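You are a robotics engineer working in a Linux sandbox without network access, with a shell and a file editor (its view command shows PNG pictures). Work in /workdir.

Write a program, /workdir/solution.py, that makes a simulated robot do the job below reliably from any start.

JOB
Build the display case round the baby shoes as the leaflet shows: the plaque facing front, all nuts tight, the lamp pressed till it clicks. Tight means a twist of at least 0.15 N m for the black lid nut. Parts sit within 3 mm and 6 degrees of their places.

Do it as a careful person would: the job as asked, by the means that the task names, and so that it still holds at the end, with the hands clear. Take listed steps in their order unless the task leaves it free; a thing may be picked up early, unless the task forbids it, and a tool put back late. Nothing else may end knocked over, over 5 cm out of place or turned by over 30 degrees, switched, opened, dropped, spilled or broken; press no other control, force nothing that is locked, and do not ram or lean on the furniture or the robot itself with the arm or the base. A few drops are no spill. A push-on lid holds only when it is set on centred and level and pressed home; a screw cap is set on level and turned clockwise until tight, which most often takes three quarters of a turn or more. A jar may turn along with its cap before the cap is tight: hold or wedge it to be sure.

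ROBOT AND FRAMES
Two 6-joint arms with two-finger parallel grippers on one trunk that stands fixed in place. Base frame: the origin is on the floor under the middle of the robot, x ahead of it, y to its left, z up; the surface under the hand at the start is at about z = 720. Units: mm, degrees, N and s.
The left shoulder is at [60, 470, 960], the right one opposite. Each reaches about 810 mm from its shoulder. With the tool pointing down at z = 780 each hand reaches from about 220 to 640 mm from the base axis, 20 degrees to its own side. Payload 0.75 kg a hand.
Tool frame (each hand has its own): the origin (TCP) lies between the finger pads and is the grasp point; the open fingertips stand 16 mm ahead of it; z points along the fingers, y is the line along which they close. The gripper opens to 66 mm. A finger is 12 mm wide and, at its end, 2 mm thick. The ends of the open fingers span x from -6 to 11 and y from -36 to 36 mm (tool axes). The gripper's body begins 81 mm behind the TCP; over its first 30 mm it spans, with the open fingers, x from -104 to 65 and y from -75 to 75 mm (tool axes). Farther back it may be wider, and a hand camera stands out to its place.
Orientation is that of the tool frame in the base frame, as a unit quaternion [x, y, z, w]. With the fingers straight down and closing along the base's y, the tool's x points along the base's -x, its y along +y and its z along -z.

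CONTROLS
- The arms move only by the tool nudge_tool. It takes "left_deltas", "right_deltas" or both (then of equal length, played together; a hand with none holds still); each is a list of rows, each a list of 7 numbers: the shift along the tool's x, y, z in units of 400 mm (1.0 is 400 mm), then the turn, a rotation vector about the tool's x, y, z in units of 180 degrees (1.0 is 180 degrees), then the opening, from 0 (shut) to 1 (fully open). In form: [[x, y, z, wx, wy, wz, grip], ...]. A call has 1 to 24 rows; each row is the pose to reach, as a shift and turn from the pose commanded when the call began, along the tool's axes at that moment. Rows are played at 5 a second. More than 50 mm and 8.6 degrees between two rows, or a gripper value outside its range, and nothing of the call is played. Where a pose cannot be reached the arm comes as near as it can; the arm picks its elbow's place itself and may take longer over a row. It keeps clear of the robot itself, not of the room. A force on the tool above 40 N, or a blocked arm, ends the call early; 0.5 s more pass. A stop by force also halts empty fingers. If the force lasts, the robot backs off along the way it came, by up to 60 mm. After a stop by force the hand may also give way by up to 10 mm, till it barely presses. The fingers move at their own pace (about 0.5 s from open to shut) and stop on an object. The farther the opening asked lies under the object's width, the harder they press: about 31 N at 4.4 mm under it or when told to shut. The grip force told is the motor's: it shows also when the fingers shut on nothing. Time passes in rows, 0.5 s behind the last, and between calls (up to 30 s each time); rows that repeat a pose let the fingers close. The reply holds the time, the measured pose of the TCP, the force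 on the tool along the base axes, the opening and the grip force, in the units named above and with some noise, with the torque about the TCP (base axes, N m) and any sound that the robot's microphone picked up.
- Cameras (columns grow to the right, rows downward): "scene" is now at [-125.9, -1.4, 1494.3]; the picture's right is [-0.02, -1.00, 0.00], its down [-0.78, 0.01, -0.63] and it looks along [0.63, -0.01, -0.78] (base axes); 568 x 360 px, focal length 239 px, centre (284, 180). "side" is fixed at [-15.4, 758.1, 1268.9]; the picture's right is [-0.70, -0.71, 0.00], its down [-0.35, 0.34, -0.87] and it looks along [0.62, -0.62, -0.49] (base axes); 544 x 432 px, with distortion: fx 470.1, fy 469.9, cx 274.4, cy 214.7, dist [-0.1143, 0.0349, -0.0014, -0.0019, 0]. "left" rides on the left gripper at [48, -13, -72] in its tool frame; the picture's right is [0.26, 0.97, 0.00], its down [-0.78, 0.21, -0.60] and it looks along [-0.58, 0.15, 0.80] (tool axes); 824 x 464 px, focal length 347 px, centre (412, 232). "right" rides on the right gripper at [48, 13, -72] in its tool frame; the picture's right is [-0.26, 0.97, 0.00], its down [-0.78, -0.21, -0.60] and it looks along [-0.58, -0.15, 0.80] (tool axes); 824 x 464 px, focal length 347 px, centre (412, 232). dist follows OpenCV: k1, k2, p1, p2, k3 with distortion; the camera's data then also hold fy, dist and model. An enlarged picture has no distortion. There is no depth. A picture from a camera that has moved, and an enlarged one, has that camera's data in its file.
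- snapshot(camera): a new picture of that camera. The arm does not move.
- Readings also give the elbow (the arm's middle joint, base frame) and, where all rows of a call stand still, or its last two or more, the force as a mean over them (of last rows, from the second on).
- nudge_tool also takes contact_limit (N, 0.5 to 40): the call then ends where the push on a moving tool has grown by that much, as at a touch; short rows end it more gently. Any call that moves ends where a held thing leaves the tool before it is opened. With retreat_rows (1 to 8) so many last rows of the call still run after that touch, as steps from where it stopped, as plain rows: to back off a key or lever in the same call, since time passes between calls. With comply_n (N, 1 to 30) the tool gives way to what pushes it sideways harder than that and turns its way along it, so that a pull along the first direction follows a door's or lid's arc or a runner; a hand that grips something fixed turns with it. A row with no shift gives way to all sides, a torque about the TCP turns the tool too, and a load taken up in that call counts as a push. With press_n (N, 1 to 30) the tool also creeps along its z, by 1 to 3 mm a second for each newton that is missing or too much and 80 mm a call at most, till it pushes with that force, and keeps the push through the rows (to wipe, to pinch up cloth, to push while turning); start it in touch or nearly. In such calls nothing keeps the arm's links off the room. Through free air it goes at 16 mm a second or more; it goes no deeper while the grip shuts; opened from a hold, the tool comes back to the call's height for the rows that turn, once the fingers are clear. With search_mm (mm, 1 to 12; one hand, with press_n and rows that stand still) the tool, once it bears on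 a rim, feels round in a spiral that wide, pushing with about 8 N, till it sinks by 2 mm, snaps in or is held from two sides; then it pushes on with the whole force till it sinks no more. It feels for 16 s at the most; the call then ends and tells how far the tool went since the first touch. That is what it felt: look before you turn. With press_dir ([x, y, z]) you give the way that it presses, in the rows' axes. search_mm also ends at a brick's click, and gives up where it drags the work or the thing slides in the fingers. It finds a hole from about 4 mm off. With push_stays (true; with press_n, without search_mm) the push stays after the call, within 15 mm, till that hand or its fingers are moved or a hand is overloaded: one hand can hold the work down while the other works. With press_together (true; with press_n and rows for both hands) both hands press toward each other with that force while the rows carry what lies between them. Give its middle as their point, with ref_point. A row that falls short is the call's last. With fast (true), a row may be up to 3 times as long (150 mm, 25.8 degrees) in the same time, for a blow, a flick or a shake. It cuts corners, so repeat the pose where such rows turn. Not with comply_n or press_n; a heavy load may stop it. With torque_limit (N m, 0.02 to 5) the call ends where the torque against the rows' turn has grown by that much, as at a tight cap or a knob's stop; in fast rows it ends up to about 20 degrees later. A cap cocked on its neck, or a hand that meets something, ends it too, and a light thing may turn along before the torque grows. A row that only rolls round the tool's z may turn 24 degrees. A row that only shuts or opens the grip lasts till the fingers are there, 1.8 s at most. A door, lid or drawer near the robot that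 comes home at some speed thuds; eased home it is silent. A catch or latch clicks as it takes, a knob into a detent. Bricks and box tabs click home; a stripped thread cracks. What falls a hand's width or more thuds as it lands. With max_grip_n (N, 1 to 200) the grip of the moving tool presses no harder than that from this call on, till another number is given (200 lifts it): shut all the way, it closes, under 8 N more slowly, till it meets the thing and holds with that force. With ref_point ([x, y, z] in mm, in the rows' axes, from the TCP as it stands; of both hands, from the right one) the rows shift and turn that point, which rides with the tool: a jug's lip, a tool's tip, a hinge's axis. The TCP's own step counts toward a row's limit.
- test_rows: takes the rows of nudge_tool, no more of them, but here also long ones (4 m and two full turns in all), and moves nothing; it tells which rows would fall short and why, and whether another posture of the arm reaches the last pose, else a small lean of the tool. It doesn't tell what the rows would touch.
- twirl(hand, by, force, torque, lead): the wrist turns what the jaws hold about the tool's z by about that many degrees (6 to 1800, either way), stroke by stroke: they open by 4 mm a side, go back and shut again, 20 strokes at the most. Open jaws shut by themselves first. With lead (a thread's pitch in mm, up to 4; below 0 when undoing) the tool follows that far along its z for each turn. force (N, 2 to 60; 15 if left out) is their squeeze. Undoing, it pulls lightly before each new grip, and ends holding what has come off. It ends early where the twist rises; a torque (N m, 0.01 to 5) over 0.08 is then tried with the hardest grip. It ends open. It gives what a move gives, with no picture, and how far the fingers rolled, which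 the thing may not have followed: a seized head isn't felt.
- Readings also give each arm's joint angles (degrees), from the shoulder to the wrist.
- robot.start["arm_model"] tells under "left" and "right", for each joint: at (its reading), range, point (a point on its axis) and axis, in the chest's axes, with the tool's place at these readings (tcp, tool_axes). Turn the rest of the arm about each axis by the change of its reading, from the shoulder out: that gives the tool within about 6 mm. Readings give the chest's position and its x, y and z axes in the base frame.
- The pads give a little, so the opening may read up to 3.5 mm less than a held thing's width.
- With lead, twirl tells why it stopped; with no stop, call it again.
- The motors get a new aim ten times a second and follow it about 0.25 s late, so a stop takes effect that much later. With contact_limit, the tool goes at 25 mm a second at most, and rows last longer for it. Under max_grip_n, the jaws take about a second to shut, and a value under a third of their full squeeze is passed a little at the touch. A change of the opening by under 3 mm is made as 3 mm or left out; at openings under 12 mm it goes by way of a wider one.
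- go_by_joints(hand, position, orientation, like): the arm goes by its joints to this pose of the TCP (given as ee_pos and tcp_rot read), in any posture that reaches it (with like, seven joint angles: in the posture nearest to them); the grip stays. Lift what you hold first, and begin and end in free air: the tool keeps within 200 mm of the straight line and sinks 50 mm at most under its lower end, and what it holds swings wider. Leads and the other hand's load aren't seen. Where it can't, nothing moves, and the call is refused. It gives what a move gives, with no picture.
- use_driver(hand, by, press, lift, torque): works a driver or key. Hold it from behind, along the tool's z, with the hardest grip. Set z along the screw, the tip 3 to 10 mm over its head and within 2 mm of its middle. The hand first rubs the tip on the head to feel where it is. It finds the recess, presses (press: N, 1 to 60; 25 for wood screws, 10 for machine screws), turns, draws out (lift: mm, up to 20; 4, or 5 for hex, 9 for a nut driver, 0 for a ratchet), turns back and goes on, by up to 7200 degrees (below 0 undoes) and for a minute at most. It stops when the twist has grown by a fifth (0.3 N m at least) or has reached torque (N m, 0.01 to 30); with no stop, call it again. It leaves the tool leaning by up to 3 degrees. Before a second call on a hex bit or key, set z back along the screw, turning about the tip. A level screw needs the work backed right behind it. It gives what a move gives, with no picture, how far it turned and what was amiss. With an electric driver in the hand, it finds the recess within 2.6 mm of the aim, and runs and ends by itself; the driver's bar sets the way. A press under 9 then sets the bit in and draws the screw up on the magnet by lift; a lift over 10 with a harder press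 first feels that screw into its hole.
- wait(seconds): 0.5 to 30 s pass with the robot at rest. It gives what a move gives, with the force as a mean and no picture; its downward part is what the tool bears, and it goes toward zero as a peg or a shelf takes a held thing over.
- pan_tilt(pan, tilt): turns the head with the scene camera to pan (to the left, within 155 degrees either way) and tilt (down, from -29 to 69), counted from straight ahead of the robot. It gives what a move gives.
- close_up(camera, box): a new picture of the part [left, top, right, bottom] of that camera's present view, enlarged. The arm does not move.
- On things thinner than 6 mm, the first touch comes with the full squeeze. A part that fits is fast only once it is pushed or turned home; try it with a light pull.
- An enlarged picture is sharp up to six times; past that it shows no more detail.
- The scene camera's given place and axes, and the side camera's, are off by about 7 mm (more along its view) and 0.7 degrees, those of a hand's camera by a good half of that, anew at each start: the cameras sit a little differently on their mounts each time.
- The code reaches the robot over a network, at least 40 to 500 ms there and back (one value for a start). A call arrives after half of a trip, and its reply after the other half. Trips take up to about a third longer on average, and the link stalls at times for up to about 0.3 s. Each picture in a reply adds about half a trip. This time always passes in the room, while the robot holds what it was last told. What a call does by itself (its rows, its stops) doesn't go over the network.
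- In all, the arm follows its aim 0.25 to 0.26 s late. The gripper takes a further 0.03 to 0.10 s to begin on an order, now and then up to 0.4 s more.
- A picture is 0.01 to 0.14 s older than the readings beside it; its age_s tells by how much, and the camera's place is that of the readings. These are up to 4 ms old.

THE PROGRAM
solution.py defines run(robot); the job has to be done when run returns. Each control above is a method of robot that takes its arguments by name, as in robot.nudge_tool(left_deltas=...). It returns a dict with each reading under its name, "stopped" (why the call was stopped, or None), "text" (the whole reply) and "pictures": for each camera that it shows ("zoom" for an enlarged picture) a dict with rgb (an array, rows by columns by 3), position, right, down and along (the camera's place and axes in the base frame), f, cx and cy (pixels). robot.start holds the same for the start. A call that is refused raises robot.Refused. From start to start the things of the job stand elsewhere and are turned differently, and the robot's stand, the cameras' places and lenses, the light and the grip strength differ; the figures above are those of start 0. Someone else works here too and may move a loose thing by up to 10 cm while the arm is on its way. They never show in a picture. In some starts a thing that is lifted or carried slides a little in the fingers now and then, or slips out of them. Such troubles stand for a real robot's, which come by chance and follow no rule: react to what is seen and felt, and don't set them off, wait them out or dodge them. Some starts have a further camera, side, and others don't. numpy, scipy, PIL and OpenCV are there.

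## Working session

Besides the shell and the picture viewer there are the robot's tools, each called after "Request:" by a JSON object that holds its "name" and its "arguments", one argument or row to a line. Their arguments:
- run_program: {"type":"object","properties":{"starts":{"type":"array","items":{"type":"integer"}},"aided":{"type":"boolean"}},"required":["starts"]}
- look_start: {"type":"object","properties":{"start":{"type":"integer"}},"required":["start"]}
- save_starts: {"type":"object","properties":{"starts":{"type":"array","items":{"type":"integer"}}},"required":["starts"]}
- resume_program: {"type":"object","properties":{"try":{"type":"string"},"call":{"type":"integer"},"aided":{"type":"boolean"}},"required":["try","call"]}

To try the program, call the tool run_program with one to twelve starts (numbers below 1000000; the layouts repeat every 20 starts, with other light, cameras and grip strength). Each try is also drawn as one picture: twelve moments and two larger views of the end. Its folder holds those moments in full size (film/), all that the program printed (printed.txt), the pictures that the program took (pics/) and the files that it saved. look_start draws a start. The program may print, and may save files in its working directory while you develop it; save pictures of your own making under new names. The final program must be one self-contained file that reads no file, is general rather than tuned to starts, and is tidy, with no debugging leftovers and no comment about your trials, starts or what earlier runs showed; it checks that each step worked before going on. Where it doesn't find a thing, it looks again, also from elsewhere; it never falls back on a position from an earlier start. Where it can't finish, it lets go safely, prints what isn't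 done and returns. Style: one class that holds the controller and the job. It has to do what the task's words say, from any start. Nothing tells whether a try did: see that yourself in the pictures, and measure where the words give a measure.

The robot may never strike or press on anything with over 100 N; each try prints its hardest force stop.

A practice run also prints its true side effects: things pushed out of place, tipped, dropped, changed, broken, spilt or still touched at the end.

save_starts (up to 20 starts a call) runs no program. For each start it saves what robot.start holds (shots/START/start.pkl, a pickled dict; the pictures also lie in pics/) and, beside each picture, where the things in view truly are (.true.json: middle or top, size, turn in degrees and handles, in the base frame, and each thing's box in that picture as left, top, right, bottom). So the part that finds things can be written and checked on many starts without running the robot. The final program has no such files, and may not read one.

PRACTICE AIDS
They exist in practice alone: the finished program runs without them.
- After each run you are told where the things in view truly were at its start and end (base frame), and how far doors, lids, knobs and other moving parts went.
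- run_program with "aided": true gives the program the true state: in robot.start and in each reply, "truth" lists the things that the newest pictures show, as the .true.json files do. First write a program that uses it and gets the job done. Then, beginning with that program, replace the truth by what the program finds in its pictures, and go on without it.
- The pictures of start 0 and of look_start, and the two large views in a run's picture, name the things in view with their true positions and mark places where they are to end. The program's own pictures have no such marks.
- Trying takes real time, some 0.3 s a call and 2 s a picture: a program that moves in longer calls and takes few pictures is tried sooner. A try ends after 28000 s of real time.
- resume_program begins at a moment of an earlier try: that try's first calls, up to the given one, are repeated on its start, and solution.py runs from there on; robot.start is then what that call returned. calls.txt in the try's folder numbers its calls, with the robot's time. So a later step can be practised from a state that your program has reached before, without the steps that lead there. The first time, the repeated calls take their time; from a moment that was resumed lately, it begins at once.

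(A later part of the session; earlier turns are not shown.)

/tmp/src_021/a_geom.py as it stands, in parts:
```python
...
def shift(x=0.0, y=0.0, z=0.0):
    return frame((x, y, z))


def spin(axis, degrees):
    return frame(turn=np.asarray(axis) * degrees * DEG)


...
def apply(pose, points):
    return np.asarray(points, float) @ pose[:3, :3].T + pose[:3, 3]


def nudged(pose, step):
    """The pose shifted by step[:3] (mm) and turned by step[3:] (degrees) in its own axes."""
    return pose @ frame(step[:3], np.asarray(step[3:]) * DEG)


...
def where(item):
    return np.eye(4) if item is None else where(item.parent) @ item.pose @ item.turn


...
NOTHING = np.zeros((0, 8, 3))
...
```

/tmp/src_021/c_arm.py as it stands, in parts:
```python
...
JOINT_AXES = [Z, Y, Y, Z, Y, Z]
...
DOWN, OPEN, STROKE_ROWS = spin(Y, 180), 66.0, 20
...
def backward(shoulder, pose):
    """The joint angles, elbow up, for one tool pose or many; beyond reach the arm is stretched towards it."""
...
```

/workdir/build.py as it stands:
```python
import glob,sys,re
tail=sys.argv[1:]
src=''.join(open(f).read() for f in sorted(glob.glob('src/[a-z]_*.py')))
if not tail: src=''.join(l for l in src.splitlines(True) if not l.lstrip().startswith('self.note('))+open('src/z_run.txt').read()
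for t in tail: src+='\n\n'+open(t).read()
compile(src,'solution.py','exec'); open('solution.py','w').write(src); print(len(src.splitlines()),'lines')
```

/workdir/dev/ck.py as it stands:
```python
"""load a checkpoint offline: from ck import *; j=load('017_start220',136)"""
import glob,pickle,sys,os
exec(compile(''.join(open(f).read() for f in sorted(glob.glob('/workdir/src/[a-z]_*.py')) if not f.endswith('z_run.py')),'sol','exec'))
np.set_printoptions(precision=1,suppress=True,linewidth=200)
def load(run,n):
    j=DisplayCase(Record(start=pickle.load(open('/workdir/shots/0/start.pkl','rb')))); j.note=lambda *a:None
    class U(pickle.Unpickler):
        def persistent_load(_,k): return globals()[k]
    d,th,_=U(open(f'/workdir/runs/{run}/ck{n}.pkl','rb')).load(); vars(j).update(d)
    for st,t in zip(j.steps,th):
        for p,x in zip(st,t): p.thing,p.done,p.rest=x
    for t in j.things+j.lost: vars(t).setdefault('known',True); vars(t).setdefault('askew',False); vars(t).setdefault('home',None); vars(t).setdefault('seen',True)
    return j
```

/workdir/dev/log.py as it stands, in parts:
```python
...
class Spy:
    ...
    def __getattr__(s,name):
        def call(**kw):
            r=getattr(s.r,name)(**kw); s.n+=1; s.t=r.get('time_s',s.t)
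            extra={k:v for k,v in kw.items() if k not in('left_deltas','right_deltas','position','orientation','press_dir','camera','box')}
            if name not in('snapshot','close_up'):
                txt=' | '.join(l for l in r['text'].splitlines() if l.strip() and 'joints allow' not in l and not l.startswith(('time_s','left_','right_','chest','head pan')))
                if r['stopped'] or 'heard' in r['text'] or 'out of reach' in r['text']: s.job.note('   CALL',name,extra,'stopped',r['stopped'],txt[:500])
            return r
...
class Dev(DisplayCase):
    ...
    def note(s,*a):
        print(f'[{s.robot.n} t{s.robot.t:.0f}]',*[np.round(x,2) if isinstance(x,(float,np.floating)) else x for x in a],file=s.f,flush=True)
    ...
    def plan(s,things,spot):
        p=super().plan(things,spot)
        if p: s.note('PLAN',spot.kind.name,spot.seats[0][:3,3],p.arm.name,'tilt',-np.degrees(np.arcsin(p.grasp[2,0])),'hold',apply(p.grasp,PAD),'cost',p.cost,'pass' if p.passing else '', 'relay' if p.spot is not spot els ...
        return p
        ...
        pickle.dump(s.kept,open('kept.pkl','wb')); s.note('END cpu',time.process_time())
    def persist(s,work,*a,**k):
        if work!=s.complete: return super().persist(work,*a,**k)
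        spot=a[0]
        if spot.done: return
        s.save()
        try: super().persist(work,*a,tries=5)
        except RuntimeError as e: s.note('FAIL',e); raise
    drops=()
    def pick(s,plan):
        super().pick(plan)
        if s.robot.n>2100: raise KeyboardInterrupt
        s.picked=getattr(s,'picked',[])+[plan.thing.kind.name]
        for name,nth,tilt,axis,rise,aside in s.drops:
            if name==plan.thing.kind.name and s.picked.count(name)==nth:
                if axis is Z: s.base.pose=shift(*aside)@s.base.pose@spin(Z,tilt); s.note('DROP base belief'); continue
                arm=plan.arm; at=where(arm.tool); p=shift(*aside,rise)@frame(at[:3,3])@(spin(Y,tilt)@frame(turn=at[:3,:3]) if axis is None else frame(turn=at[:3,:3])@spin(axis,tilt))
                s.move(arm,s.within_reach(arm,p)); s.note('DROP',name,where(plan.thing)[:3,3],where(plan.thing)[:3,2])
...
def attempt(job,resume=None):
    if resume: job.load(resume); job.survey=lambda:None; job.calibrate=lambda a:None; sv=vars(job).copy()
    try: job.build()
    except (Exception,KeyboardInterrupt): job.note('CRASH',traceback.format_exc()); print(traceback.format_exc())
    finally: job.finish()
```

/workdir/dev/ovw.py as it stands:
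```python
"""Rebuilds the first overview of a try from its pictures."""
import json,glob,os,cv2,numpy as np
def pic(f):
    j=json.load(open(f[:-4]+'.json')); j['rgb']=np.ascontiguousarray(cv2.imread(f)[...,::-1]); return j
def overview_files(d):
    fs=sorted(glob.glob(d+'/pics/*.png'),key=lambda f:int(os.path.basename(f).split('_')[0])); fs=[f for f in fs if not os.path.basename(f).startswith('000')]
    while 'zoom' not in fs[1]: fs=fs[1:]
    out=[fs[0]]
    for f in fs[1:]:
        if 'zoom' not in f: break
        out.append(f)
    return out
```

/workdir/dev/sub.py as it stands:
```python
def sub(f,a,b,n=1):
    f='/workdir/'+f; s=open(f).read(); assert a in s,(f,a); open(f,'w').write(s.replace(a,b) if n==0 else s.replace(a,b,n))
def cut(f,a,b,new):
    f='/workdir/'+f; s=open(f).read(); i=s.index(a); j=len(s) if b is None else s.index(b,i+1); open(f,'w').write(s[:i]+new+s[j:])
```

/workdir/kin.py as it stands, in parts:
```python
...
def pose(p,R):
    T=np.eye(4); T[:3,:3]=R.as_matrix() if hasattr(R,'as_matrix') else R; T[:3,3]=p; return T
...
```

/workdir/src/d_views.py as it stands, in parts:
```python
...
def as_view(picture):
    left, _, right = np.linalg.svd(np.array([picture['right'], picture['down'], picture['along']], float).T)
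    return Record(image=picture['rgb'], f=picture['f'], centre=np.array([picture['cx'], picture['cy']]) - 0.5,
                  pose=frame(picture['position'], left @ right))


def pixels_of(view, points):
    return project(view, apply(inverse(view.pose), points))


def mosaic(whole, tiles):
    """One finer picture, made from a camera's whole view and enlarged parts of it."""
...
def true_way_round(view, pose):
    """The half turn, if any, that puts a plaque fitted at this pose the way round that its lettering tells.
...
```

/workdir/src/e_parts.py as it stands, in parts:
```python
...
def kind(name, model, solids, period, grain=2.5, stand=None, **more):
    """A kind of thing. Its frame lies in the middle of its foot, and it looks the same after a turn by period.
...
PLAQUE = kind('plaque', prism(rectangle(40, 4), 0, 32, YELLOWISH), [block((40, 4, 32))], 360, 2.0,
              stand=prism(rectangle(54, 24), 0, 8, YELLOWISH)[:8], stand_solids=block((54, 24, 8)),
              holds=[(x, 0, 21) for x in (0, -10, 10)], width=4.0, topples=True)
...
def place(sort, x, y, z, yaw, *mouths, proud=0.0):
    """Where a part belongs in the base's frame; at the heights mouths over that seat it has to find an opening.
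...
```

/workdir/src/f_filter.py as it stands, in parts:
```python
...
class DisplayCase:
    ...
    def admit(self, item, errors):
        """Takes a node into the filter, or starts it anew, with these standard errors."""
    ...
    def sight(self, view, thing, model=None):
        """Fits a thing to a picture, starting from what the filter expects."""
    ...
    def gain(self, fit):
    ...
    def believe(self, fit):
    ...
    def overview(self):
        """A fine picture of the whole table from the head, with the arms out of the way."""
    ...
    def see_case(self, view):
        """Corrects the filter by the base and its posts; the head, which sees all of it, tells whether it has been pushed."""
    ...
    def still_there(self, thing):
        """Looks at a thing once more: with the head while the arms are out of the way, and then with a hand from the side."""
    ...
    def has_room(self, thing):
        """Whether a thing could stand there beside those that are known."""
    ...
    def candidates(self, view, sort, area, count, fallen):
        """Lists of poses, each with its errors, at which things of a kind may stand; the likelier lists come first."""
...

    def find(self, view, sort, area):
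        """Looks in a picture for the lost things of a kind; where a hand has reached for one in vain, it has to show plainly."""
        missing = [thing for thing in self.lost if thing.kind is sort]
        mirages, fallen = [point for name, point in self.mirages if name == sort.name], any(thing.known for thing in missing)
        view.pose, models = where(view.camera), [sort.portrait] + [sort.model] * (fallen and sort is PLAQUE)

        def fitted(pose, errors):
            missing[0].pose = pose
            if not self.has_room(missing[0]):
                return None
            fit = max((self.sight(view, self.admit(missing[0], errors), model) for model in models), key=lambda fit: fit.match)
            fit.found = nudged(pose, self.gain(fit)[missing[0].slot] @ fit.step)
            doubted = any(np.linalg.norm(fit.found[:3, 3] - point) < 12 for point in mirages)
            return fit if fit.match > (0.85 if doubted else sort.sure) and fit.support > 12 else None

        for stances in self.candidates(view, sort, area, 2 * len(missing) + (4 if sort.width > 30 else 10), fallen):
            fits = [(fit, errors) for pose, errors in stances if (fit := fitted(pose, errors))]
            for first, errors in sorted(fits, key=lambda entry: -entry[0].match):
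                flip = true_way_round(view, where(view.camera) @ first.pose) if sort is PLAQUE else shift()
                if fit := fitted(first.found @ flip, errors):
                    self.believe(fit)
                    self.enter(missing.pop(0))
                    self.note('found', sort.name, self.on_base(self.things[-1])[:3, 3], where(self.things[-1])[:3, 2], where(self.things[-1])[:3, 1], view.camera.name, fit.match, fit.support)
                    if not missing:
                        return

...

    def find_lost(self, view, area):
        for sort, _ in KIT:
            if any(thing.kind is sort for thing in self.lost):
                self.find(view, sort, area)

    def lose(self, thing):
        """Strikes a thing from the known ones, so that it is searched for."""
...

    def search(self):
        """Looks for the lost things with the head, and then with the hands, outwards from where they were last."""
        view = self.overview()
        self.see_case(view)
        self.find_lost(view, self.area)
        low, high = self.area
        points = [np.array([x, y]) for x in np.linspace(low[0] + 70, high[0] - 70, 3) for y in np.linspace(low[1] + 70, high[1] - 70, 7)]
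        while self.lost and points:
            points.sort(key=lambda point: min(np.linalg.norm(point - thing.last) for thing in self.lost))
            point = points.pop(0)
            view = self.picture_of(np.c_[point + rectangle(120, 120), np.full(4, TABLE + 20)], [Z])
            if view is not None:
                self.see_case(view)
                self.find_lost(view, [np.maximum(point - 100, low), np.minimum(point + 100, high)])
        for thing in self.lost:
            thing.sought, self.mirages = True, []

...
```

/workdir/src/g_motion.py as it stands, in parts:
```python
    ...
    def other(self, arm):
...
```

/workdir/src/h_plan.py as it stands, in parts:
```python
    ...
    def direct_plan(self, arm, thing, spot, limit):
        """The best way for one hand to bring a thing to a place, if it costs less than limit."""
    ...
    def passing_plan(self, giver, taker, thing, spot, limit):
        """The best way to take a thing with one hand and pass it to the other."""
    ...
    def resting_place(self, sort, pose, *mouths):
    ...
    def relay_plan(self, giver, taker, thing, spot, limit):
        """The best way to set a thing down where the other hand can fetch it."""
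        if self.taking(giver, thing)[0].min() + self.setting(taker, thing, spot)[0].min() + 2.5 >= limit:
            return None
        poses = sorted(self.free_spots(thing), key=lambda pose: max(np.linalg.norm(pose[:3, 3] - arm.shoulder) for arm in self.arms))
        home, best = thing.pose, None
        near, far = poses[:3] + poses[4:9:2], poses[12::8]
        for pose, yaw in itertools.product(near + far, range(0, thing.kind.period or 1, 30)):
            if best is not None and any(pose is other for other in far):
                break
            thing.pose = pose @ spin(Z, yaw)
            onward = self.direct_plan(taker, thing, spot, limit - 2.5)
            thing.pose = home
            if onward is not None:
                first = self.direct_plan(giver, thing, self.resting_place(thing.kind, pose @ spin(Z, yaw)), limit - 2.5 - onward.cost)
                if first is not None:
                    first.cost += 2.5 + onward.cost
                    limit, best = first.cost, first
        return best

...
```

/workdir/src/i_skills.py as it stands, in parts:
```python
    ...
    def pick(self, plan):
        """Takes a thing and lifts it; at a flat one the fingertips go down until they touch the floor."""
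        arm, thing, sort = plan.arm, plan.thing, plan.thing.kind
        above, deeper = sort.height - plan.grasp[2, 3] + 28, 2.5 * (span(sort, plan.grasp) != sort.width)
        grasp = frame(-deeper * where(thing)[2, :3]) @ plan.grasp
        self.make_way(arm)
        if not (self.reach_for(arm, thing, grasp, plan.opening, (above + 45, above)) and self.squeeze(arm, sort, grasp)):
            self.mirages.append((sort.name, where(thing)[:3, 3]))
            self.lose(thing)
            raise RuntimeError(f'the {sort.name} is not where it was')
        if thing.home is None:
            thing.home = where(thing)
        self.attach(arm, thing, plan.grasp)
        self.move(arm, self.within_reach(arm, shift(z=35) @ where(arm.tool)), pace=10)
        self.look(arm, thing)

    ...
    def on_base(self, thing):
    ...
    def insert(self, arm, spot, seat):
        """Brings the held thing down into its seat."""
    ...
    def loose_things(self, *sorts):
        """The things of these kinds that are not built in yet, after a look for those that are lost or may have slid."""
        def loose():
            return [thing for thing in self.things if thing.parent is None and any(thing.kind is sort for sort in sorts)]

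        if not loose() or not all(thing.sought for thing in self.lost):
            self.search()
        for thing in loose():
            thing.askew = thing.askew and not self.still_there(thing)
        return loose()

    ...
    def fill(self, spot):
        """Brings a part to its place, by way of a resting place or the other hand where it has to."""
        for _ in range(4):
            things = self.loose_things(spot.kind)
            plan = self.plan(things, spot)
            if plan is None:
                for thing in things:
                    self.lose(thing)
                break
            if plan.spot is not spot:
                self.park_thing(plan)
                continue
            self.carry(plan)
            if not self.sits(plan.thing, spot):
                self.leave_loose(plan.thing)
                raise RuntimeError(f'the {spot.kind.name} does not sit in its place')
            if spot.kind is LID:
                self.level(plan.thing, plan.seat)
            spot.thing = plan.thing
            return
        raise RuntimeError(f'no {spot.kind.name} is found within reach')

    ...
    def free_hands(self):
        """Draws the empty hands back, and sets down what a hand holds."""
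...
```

View /tmp/a.jpg

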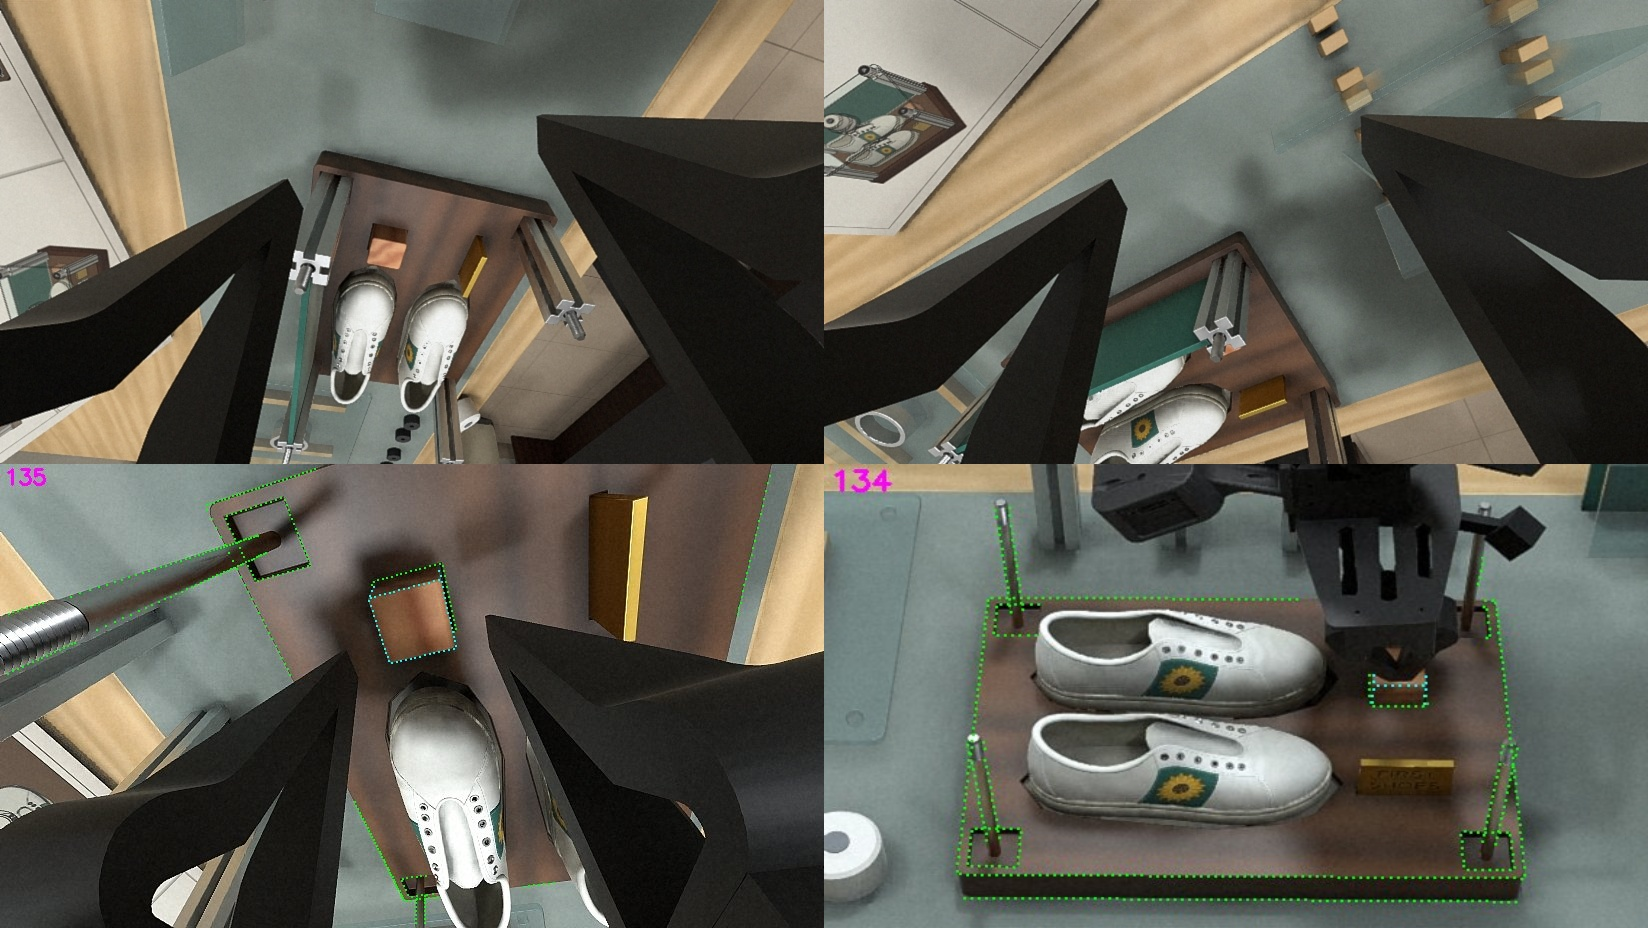

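```bash
cd /workdir && ls runs/022_start286/pics | grep png | sort -n | awk -F_ '$1>=455 && $1<=475' | tr '\n' ' '; python3 - <<'E'
import cv2,numpy as np,glob
fs=[f for f in sorted(glob.glob('/workdir/runs/022_start286/pics/*zoom.png'),key=lambda f:int(f.split('/')[-1].split('_')[0])) if 462<=int(f.split('/')[-1].split('_')[0])<=473]
ims=[cv2.resize(cv2.imread(f),(568,360)) for f in fs[-6:]]
cv2.imwrite('/tmp/a.jpg',np.vstack([np.hstack(ims[:3]),np.hstack(ims[3:])]))
E
grep -n -B3 -A12 "slipped" runs/020_start243/log.txt | cut -c1-200 | head -50
```

```text
455_right.png 460_zoom.png 462_scene.png 463_zoom.png 464_zoom.png 465_zoom.png 466_zoom.png 467_zoom.png 468_zoom.png 470_right.png 472_right.png 474_right.png 433-[393 t485]      see right short pane ok m0.71 n69 [ 0.4  0.1  0.3  0.2 -0.7  0.2] sd [0.3 0.1 1.  0.1 0.3 0.1]
434-[396 t489]   closed off [ 0.3  0.5 -0.6 -0.3 -0.1  0.1] gap 3.0 force 32.7
435-[397 t492]    CALL nudge_tool {} stopped stopped in row 5 (right hand): the held thing left the tool; the commanded pose is now the measured one stopped in row 5 (right hand): the held thing left 
436:[397 t492] SETBACK the short pane slipped out of the fingers
437-[407 t497]      see scene base ok m0.72 n63 [ 0.8 -1.2 -0.4  0.  -0.   0.2] sd [0.5 0.1 0.8 0.1 0.1 0.1]
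438-[407 t497] found short pane [  65.  -272.   -21.8] scene 0.62 63.91
439-[407 t497] PLAN short pane [  0. 105.   0.] right tilt 30.0 hold [-30.    0.   59.5] cost 5.33 pass 
440-[409 t507]      see right base ok m0.65 n26 [ 0.3  0.1 -0.6  0.   0.1  0. ] sd [0.4 0.9 0.6 0.2 0.2 0.1]
441-[409 t507]      see right post ok m0.68 n123 [ 2.   1.2  0.9 -0.1 -0.  -0.2] sd [0.2 1.2 0.4 0.3 0.2 0.3]
442-[409 t507]      see right post ok m0.57 n78 [-1.2  0.1 -1.   0.4  0.  -0.1] sd [2.1 0.3 0.5 0.3 0.3 0.4]
443-[409 t507]      see right post ok m0.67 n104 [-2.4 -0.3 -1.5  0.1 -0.  -0. ] sd [2.  0.5 0.4 0.2 0.3 0.3]
444-[409 t507]      see right short pane NO m0.52 n77 [-1.3 -0.6 -0.8  0.6  0.2  0.4] sd [0.9 0.1 0.7 0.1 0.3 0.1]
445-[409 t507] SETBACK the short pane is not where it was
446-[418 t512]      see scene base ok m0.74 n65 [ 0.6 -0.7 -0.5  0.  -0.  -0. ] sd [0.5 0.1 0.7 0.1 0.1 0.1]
447-[420 t519]      see right base ok m0.62 n13 [ 0.2  0.3 -0.1  0.1 -0.  -0. ] sd [1.5 0.6 1.  0.2 0.2 0.2]
448-[420 t519]      see right post NO m0.58 n7 [ 0.9  0.2  0.2 -0.  -0.1  0.1] sd [0.4 1.  1.3 0.4 0.4 0.4]
```

View /tmp/a.jpg

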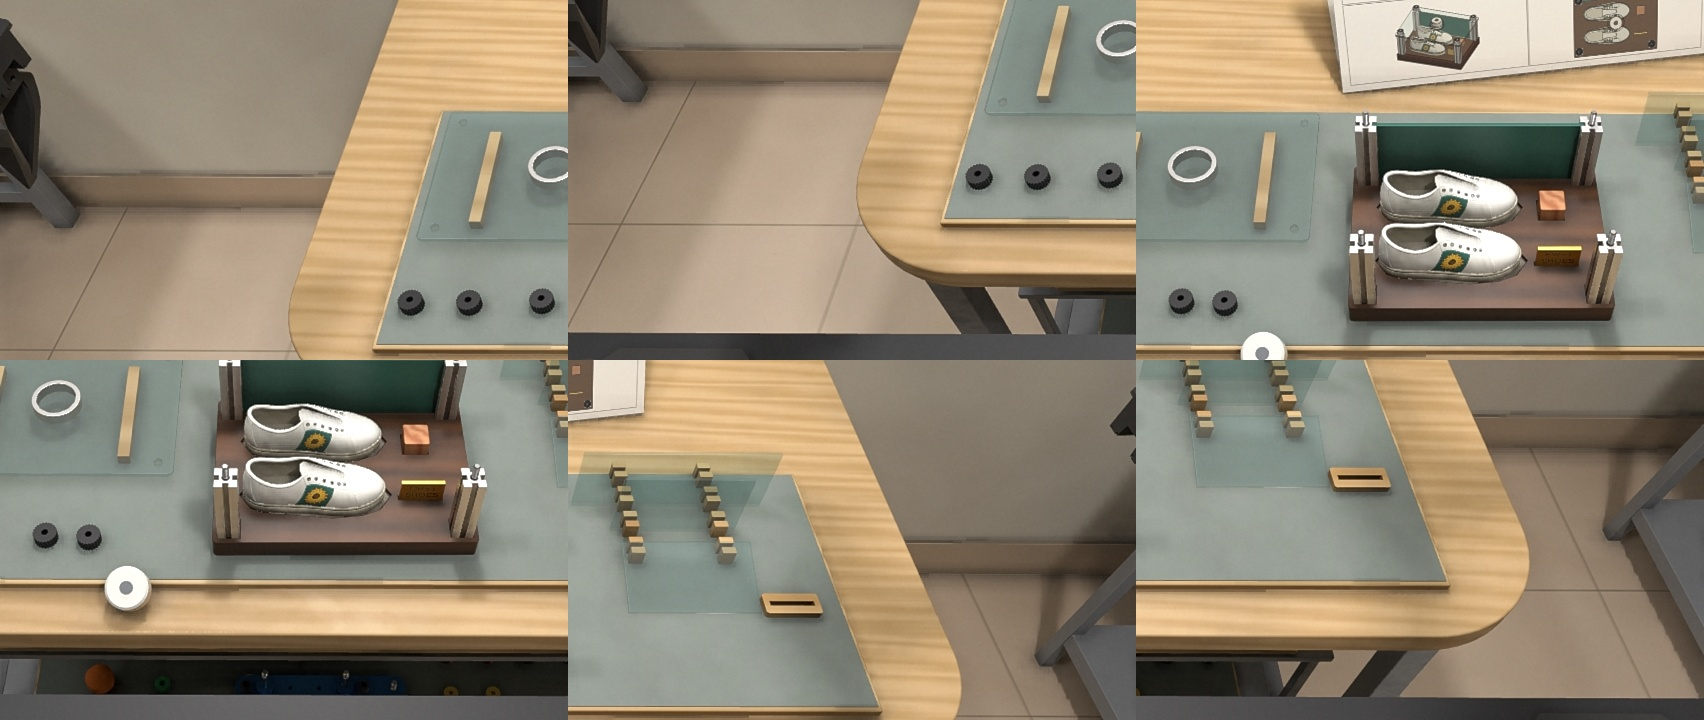

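```bash
cd /workdir && cp -r src /tmp/src_022 && cat dev/sub.py && python3 - <<'E'
import sys; sys.path.insert(0,'dev')
from sub import sub,cut
f='src/f_filter.py'
cut(f,"    def find(self, view, sort, area):","    def find_lost(self, view, area):",'''    def doubted(self, thing, pose):
        """Whether a thing has been looked for in vain at about this place."""
        return any(sort is thing.kind and np.linalg.norm(pose[:3, 3] - point) < 12 for sort, point in self.mirages)

    def find(self, view, sort, area):
        """Looks in a picture for the lost things of a kind; in a doubtful place one has to show plainly."""
        missing = [thing for thing in self.lost if thing.kind is sort]
        fallen = any(thing.known for thing in missing)
        view.pose, models = where(view.camera), [sort.portrait] + [sort.model] * (fallen and sort is PLAQUE)

        def fitted(pose, errors):
            thing = missing[0]
            thing.pose = pose
            if not self.has_room(thing):
                return None
            fit = max((self.sight(view, self.admit(thing, errors), model) for model in models), key=lambda fit: fit.match)
            fit.found = nudged(pose, self.gain(fit)[thing.slot] @ fit.step)
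            doubtful = self.doubted(thing, fit.found) or sort.pane and thing.home is not None
            return fit if fit.match > (0.85 if doubtful else sort.sure) and fit.support > 12 else None

        batches = self.candidates(view, sort, area, 2 * len(missing) + (4 if sort.width > 30 else 10), fallen)
        for stances in [sum(batches, [])] if fallen else batches:
            fits = [(fit, errors) for pose, errors in stances if (fit := fitted(pose, errors))]
            for first, errors in sorted(fits, key=lambda entry: -entry[0].match):
                flip = true_way_round(view, where(view.camera) @ first.pose) if sort is PLAQUE else shift()
                if fit := fitted(first.found @ flip, errors):
                    self.believe(fit)
                    self.enter(missing.pop(0))
                    self.note('found', sort.name, self.on_base(self.things[-1])[:3, 3], where(self.things[-1])[:3, 2], where(self.things[-1])[:3, 1], view.camera.name, fit.match, fit.support)
                    if not missing:
                        return

    def enter(self, thing):
        """Counts a found thing among the known ones."""
        self.lost = [other for other in self.lost if other is not thing]
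        self.things.append(thing)
        self.stands.append(NOTHING if thing.known else apply(where(thing), thing.kind.stand_solids))
        thing.known = True

''')
sub(f,'''    def search(self):
        """Looks for the lost things with the head, and then with the hands, outwards from where they were last."""
        view = self.overview()
''','''    def give_up_on(self, thing):
        """Loses a thing and doubts the place where it seemed to be."""
        self.mirages.append((thing.kind, where(thing)[:3, 3]))
        self.lose(thing)

    def look_in_rack(self, pane):
        """Looks for a fallen pane in its rack, along which it may have slid; if it does not show, the fingers may still tell."""
        pane.pose = pane.home
        self.enter(self.admit(pane, [12, 0.5, 0.3, 0.3, 0.3, 0.5]))
        if not self.still_there(pane) and self.doubted(pane, pane.home):
            self.lose(pane)

    def search(self):
        """Looks for the lost things with the head, and then with the hands, outwards from where they were last."""
        for thing in list(self.lost):
            if thing.kind.pane and thing.home is not None:
                self.look_in_rack(thing)
        view = self.overview()
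''')
f='src/i_skills.py'
sub(f,'''            self.mirages.append((sort.name, where(thing)[:3, 3]))
            self.lose(thing)
''','''            self.give_up_on(thing)
''')
sub(f,'''after a look for those that are lost or may have slid."""''','''after a look for those that are lost."""''')
sub(f,'''        for thing in loose():
            thing.askew = thing.askew and not self.still_there(thing)
''','')
sub(f,'''                for thing in things:
                    self.lose(thing)
''','''                for thing in things:
                    self.give_up_on(thing)
''')
E
grep -n "askew\|mirages" src/*.py; ls runs/022_start284/pics | grep png | sort -n | tail -32 | head -10 | tr '\n' ' ';  ls runs/022_start296/pics | grep png | sort -n | tail -32 | head -10| tr '\n' ' '
```

```text
def sub(f,a,b,n=1):
    f='/workdir/'+f; s=open(f).read(); assert a in s,(f,a); open(f,'w').write(s.replace(a,b) if n==0 else s.replace(a,b,n))
def cut(f,a,b,new):
    f='/workdir/'+f; s=open(f).read(); i=s.index(a); j=len(s) if b is None else s.index(b,i+1); open(f,'w').write(s[:i]+new+s[j:])
src/f_filter.py:11:        self.things, self.lost, self.stands, self.mirages = [], [], [], []
src/f_filter.py:258:        return any(sort is thing.kind and np.linalg.norm(pose[:3, 3] - point) < 12 for sort, point in self.mirages)
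src/f_filter.py:309:        self.mirages.append((thing.kind, where(thing)[:3, 3]))
src/f_filter.py:337:            thing.sought, self.mirages = True, []
117_zoom.png 120_scene.png 121_zoom.png 122_zoom.png 123_zoom.png 124_zoom.png 125_zoom.png 126_zoom.png 127_zoom.png 128_scene.png 128_zoom.png 131_scene.png 132_zoom.png 133_zoom.png 134_zoom.png 135_zoom.png 136_zoom.png 137_zoom.png 138_zoom.png 140_scene.png 
```

```bash
cd /workdir && cat > /tmp/t5.py <<'E'
import time
exec(open('/workdir/dev/ck.py').read())
sys.path.insert(0,'/workdir/dev')
from ovw import pic
for run,ck,first in (('022_start284',85,120),('022_start296',94,131)):
    d='/workdir/runs/'+run
    j=load(run,ck); j.mirages=[]
    j.note=lambda *a:print(*a)
    fs=[f'{first}_scene.png']+[f'{k}_zoom.png' for k in range(first+1,first+7)]
    V=[as_view(pic(d+'/pics/'+f)) for f in fs]
    v=mosaic(V[0],V[1:]); v.camera=j.head
    for a in j.arms:
        a.joints=backward(a.shoulder,shift(300,520*a.side,1020)@DOWN)
        for s,ax,q in zip(a.seats,JOINT_AXES,a.joints): s.turn=spin(ax,q)
    pl=[t for t in j.things if t.kind is PLAQUE][0]
    j.lose(pl); j.see_case(v); t=time.time()
    j.find_lost(v,j.area); print(time.time()-t,where(pl))
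    t=time.time(); p=j.plan([pl],j.steps[1][0]); print(time.time()-t, p and (p.arm.name,p.cost,p.passing is not None,p.spot is not j.steps[1][0]))
    c=pixels_of(v,where(pl)[None,:3,3])[0].astype(int)
    cv2.imwrite(f'/tmp/a{first}.png',cv2.resize(v.image[c[1]-80:c[1]+80,c[0]-120:c[0]+120,::-1],None,fx=3,fy=3))
cv2.imwrite('/tmp/a.png',np.hstack([cv2.imread('/tmp/a120.png'),cv2.imread('/tmp/a131.png')]))
E
python3 /tmp/t5.py
```

```text
found plaque [ -21.  -225.2  -19.8] [ 1.  0. -0.] [-0. -0. -1.] scene 0.8791408364326435 48.23203030183013
8.18883204460144 [[   0.    -0.     1.   380.7]
 [  -1.    -0.     0.  -174.7]
 [   0.    -1.    -0.   732. ]
 [   0.     0.     0.     1. ]]
6.664527177810669 ('right', np.float64(7.5153945342798645), True, False)
found plaque [ -10.1 -282.7  -19.7] [ 1.  -0.2 -0. ] [-0.  0. -1.] scene 0.8296654880547005 46.21389614071083
7.636324644088745 [[  -0.2   -0.     1.   385.5]
 [  -1.     0.    -0.2 -383.2]
 [   0.    -1.    -0.   732. ]
 [   0.     0.     0.     1. ]]
9.45919394493103 None
```

View /tmp/a.png

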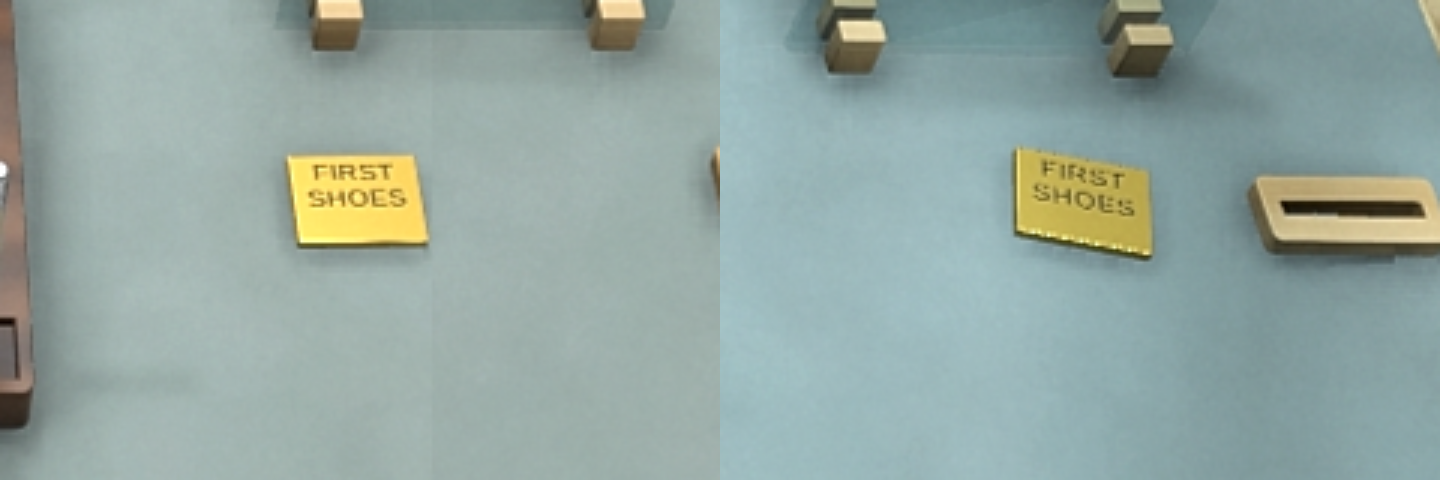

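```bash
cd /workdir && for f in $(grep -l "slipped out" runs/*/log.txt); do echo "== $f"; grep -n -B4 -A0 "SETBACK.*slipped" $f | grep -v "  see " | cut -c1-190; done; grep -c PLAN runs/0{17,20,21,22}_*/log.txt | awk -F: '{s+=$2} END {print s}'
```

```text
== runs/017_start203/log.txt
172-[186 t262]   closed off [ 0.2 -0.3 -0.7  0.   0.   0. ] gap 19.4 force 25.5
173-[187 t264]    CALL nudge_tool {} stopped stopped in row 5 (left hand): the held thing left the tool; the commanded pose is now the measured one left joints allow a turn about the tool's 
174:[187 t264] SETBACK the post slipped out of the fingers
== runs/017_start218/log.txt
183-[193 t250]   closed off [ 1.3  1.  -1.3 -0.2  0.1 -0.1] gap 19.4 force 24.6
184-[194 t252]    CALL nudge_tool {} stopped stopped in row 5 (left hand): the held thing left the tool; the commanded pose is now the measured one left joints allow a turn about the tool's 
185:[194 t252] SETBACK the post slipped out of the fingers
== runs/020_start221/log.txt
94-[110 t205]   closed off [-0.7 -0.4 -1.   0.3 -0.1 -0.2] gap 2.9 force 25.7
96-[113 t210]    CALL nudge_tool {} stopped stopped in row 7 (right hand): the held thing left the tool; the commanded pose is now the measured one stopped in row 7 (right hand): the held th
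97:[113 t210] SETBACK the plaque slipped out of the fingers
== runs/020_start243/log.txt
434-[396 t489]   closed off [ 0.3  0.5 -0.6 -0.3 -0.1  0.1] gap 3.0 force 32.7
435-[397 t492]    CALL nudge_tool {} stopped stopped in row 5 (right hand): the held thing left the tool; the commanded pose is now the measured one stopped in row 5 (right hand): the held t
436:[397 t492] SETBACK the short pane slipped out of the fingers
== runs/021_start279/log.txt
45-[52 t86]   closed off [-1.2 -0.7 -0.3  0.  -0.1  0.1] gap 45.5 force 32.8 [0. 0. 0.]
46-[53 t88]    CALL nudge_tool {} stopped stopped in row 5 (right hand): the held thing left the tool; the commanded pose is now the measured one stopped in row 5 (right hand): the held thin
47:[53 t88] SETBACK the shoe slipped out of the fingers
== runs/022_start290/log.txt
39-[39 t87]   closed off [-0.1 -0.6 -0.9 -0.3 -0.   0.1] gap 45.6 force 29.0 [0. 0. 0.]
41-[42 t92]    CALL nudge_tool {} stopped stopped in row 7 (right hand): the held thing left the tool; the commanded pose is now the measured one stopped in row 7 (right hand): the held thin
42:[42 t92] SETBACK the shoe slipped out of the fingers
== runs/022_start295/log.txt
39-[38 t68]   closed off [-0.2  0.1 -0.2  0.3 -0.1  0. ] gap 42.9 force 25.6 [0. 0. 0.]
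41-[41 t72]    CALL nudge_tool {} stopped stopped in row 1 (right hand): the held thing left the tool; the commanded pose is now the measured one stopped in row 1 (right hand): the held thin
42:[41 t72] SETBACK the shoe slipped out of the fingers
728
```

```bash
cd /workdir && python3 - <<'E'
import sys; sys.path.insert(0,'dev')
from sub import sub,cut
f='src/h_plan.py'
sub(f,'''                first = self.direct_plan(giver, thing, self.resting_place(thing.kind, pose @ spin(Z, yaw)), limit - 2.5 - onward.cost)
''','''                rest, left = self.resting_place(thing.kind, pose @ spin(Z, yaw)), limit - 2.5 - onward.cost
                first = self.direct_plan(giver, thing, rest, left)
                if first is None and best is None and thing.kind is PLAQUE:
                    first = self.passing_plan(giver, self.other(giver), thing, rest, left)
''')
f='dev/log.py'
sub(f,'''            r=getattr(s.r,name)(**kw); s.n+=1''','''            if getattr(s.job,'open_from',None):
                k,g=s.job.open_from; s.job.open_from=None
                for rows in (v for n,v in kw.items() if n.endswith('deltas')):
                    for row in rows[k:]: row[6]=g
            r=getattr(s.r,name)(**kw); s.n+=1''')
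sub(f,'''    drops=()
''','''    drops=(); slips={}; fuse=None; upto=99; go_on=False
    def attach(s,arm,thing,grasp):
        super().attach(arm,thing,grasp); name=thing.kind.name
        s.grips=getattr(s,'grips',[])+[name]; s.fuse=s.slips.get((name,s.grips.count(name)))
    def send(s,arm,aims,**o):
        if arm.held is not None and s.fuse is not None:
            if len(aims)>=s.fuse:
                thing,k=arm.held,s.fuse; s.fuse=arm.held=None; s.open_from=(k-1,min(1,(arm.gap+9)/66))
                super().send(arm,aims[:k+1]); arm.opening=arm.gap; s.note('DROP',thing.kind.name,where(thing)[:3,3],where(thing)[:3,2]); s.lose(thing); raise RuntimeError('dropped on purpose')
            s.fuse-=len(aims)
        return super().send(arm,aims,**o)
''')
sub(f,'''        if spot.done: return
''','''        if spot.done or [p is spot for st in s.steps for p in st].index(True)>=s.upto: return
''')
sub(f,'''        except RuntimeError as e: s.note('FAIL',e); raise''','''        except RuntimeError as e:
            s.note('FAIL',e)
            if not s.go_on: raise
            s.free_hands(); s.things=[t for t in s.things if not(t.kind is spot.kind and t.parent is None and t.home is not None)]; s.lost=[t for t in s.lost if t.kind is not spot.kind]''')
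E
python3 /tmp/t5.py
```

```text
found plaque [ -21.  -225.2  -19.8] [ 1.  0. -0.] [-0. -0. -1.] scene 0.8791408364326435 48.23203030183013
7.431489944458008 [[   0.    -0.     1.   380.7]
 [  -1.    -0.     0.  -174.7]
 [   0.    -1.    -0.   732. ]
 [   0.     0.     0.     1. ]]
6.489138126373291 ('right', np.float64(7.5153945342798645), True, False)
found plaque [ -10.1 -282.7  -19.7] [ 1.  -0.2 -0. ] [-0.  0. -1.] scene 0.8296654880547005 46.21389614071083
7.533658504486084 [[  -0.2   -0.     1.   385.5]
 [  -1.     0.    -0.2 -383.2]
 [   0.    -1.    -0.   732. ]
 [   0.     0.     0.     1. ]]
5.4349400997161865 ('right', np.float64(12.113574496025947), True, True)
```

```bash
cd /workdir && cat > dev/r2.py <<'E'
def run(robot):
    n=int(os.getcwd().split('start')[-1]) if 'start' in os.getcwd() else 0
    g=np.random.default_rng(n); f=lambda:int(g.choice([4,6,9,12],p=[.3,.2,.25,.25]))
    Dev.slips={k:f() for k in [('shoe',1),('shoe',3),('plaque',1),('cube',1),('post',1),('post',3),('post',5)]} if n else {}
    Dev.upto,Dev.go_on=8,True
    if n%4==0 and n: Dev.upto=10; Dev.slips.update({('short pane',1):4})
    attempt(Dev(robot))
E
python3 build.py dev/log.py dev/r2.py && python3 dev/fake.py 0 0 3 2>&1 | tail -5
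```

```text
2076 lines
[326 t419] seated [-0.   0.  -2.5  0.   0.  -0. ]
[332 t424] released [-0.   0.  -2.5  0.   0.  -0. ]
[334 t429] END cpu 9.48
Not done: green panel, short pane, short pane, long pane, lid, nut, nut, nut, nut, lamp.
```

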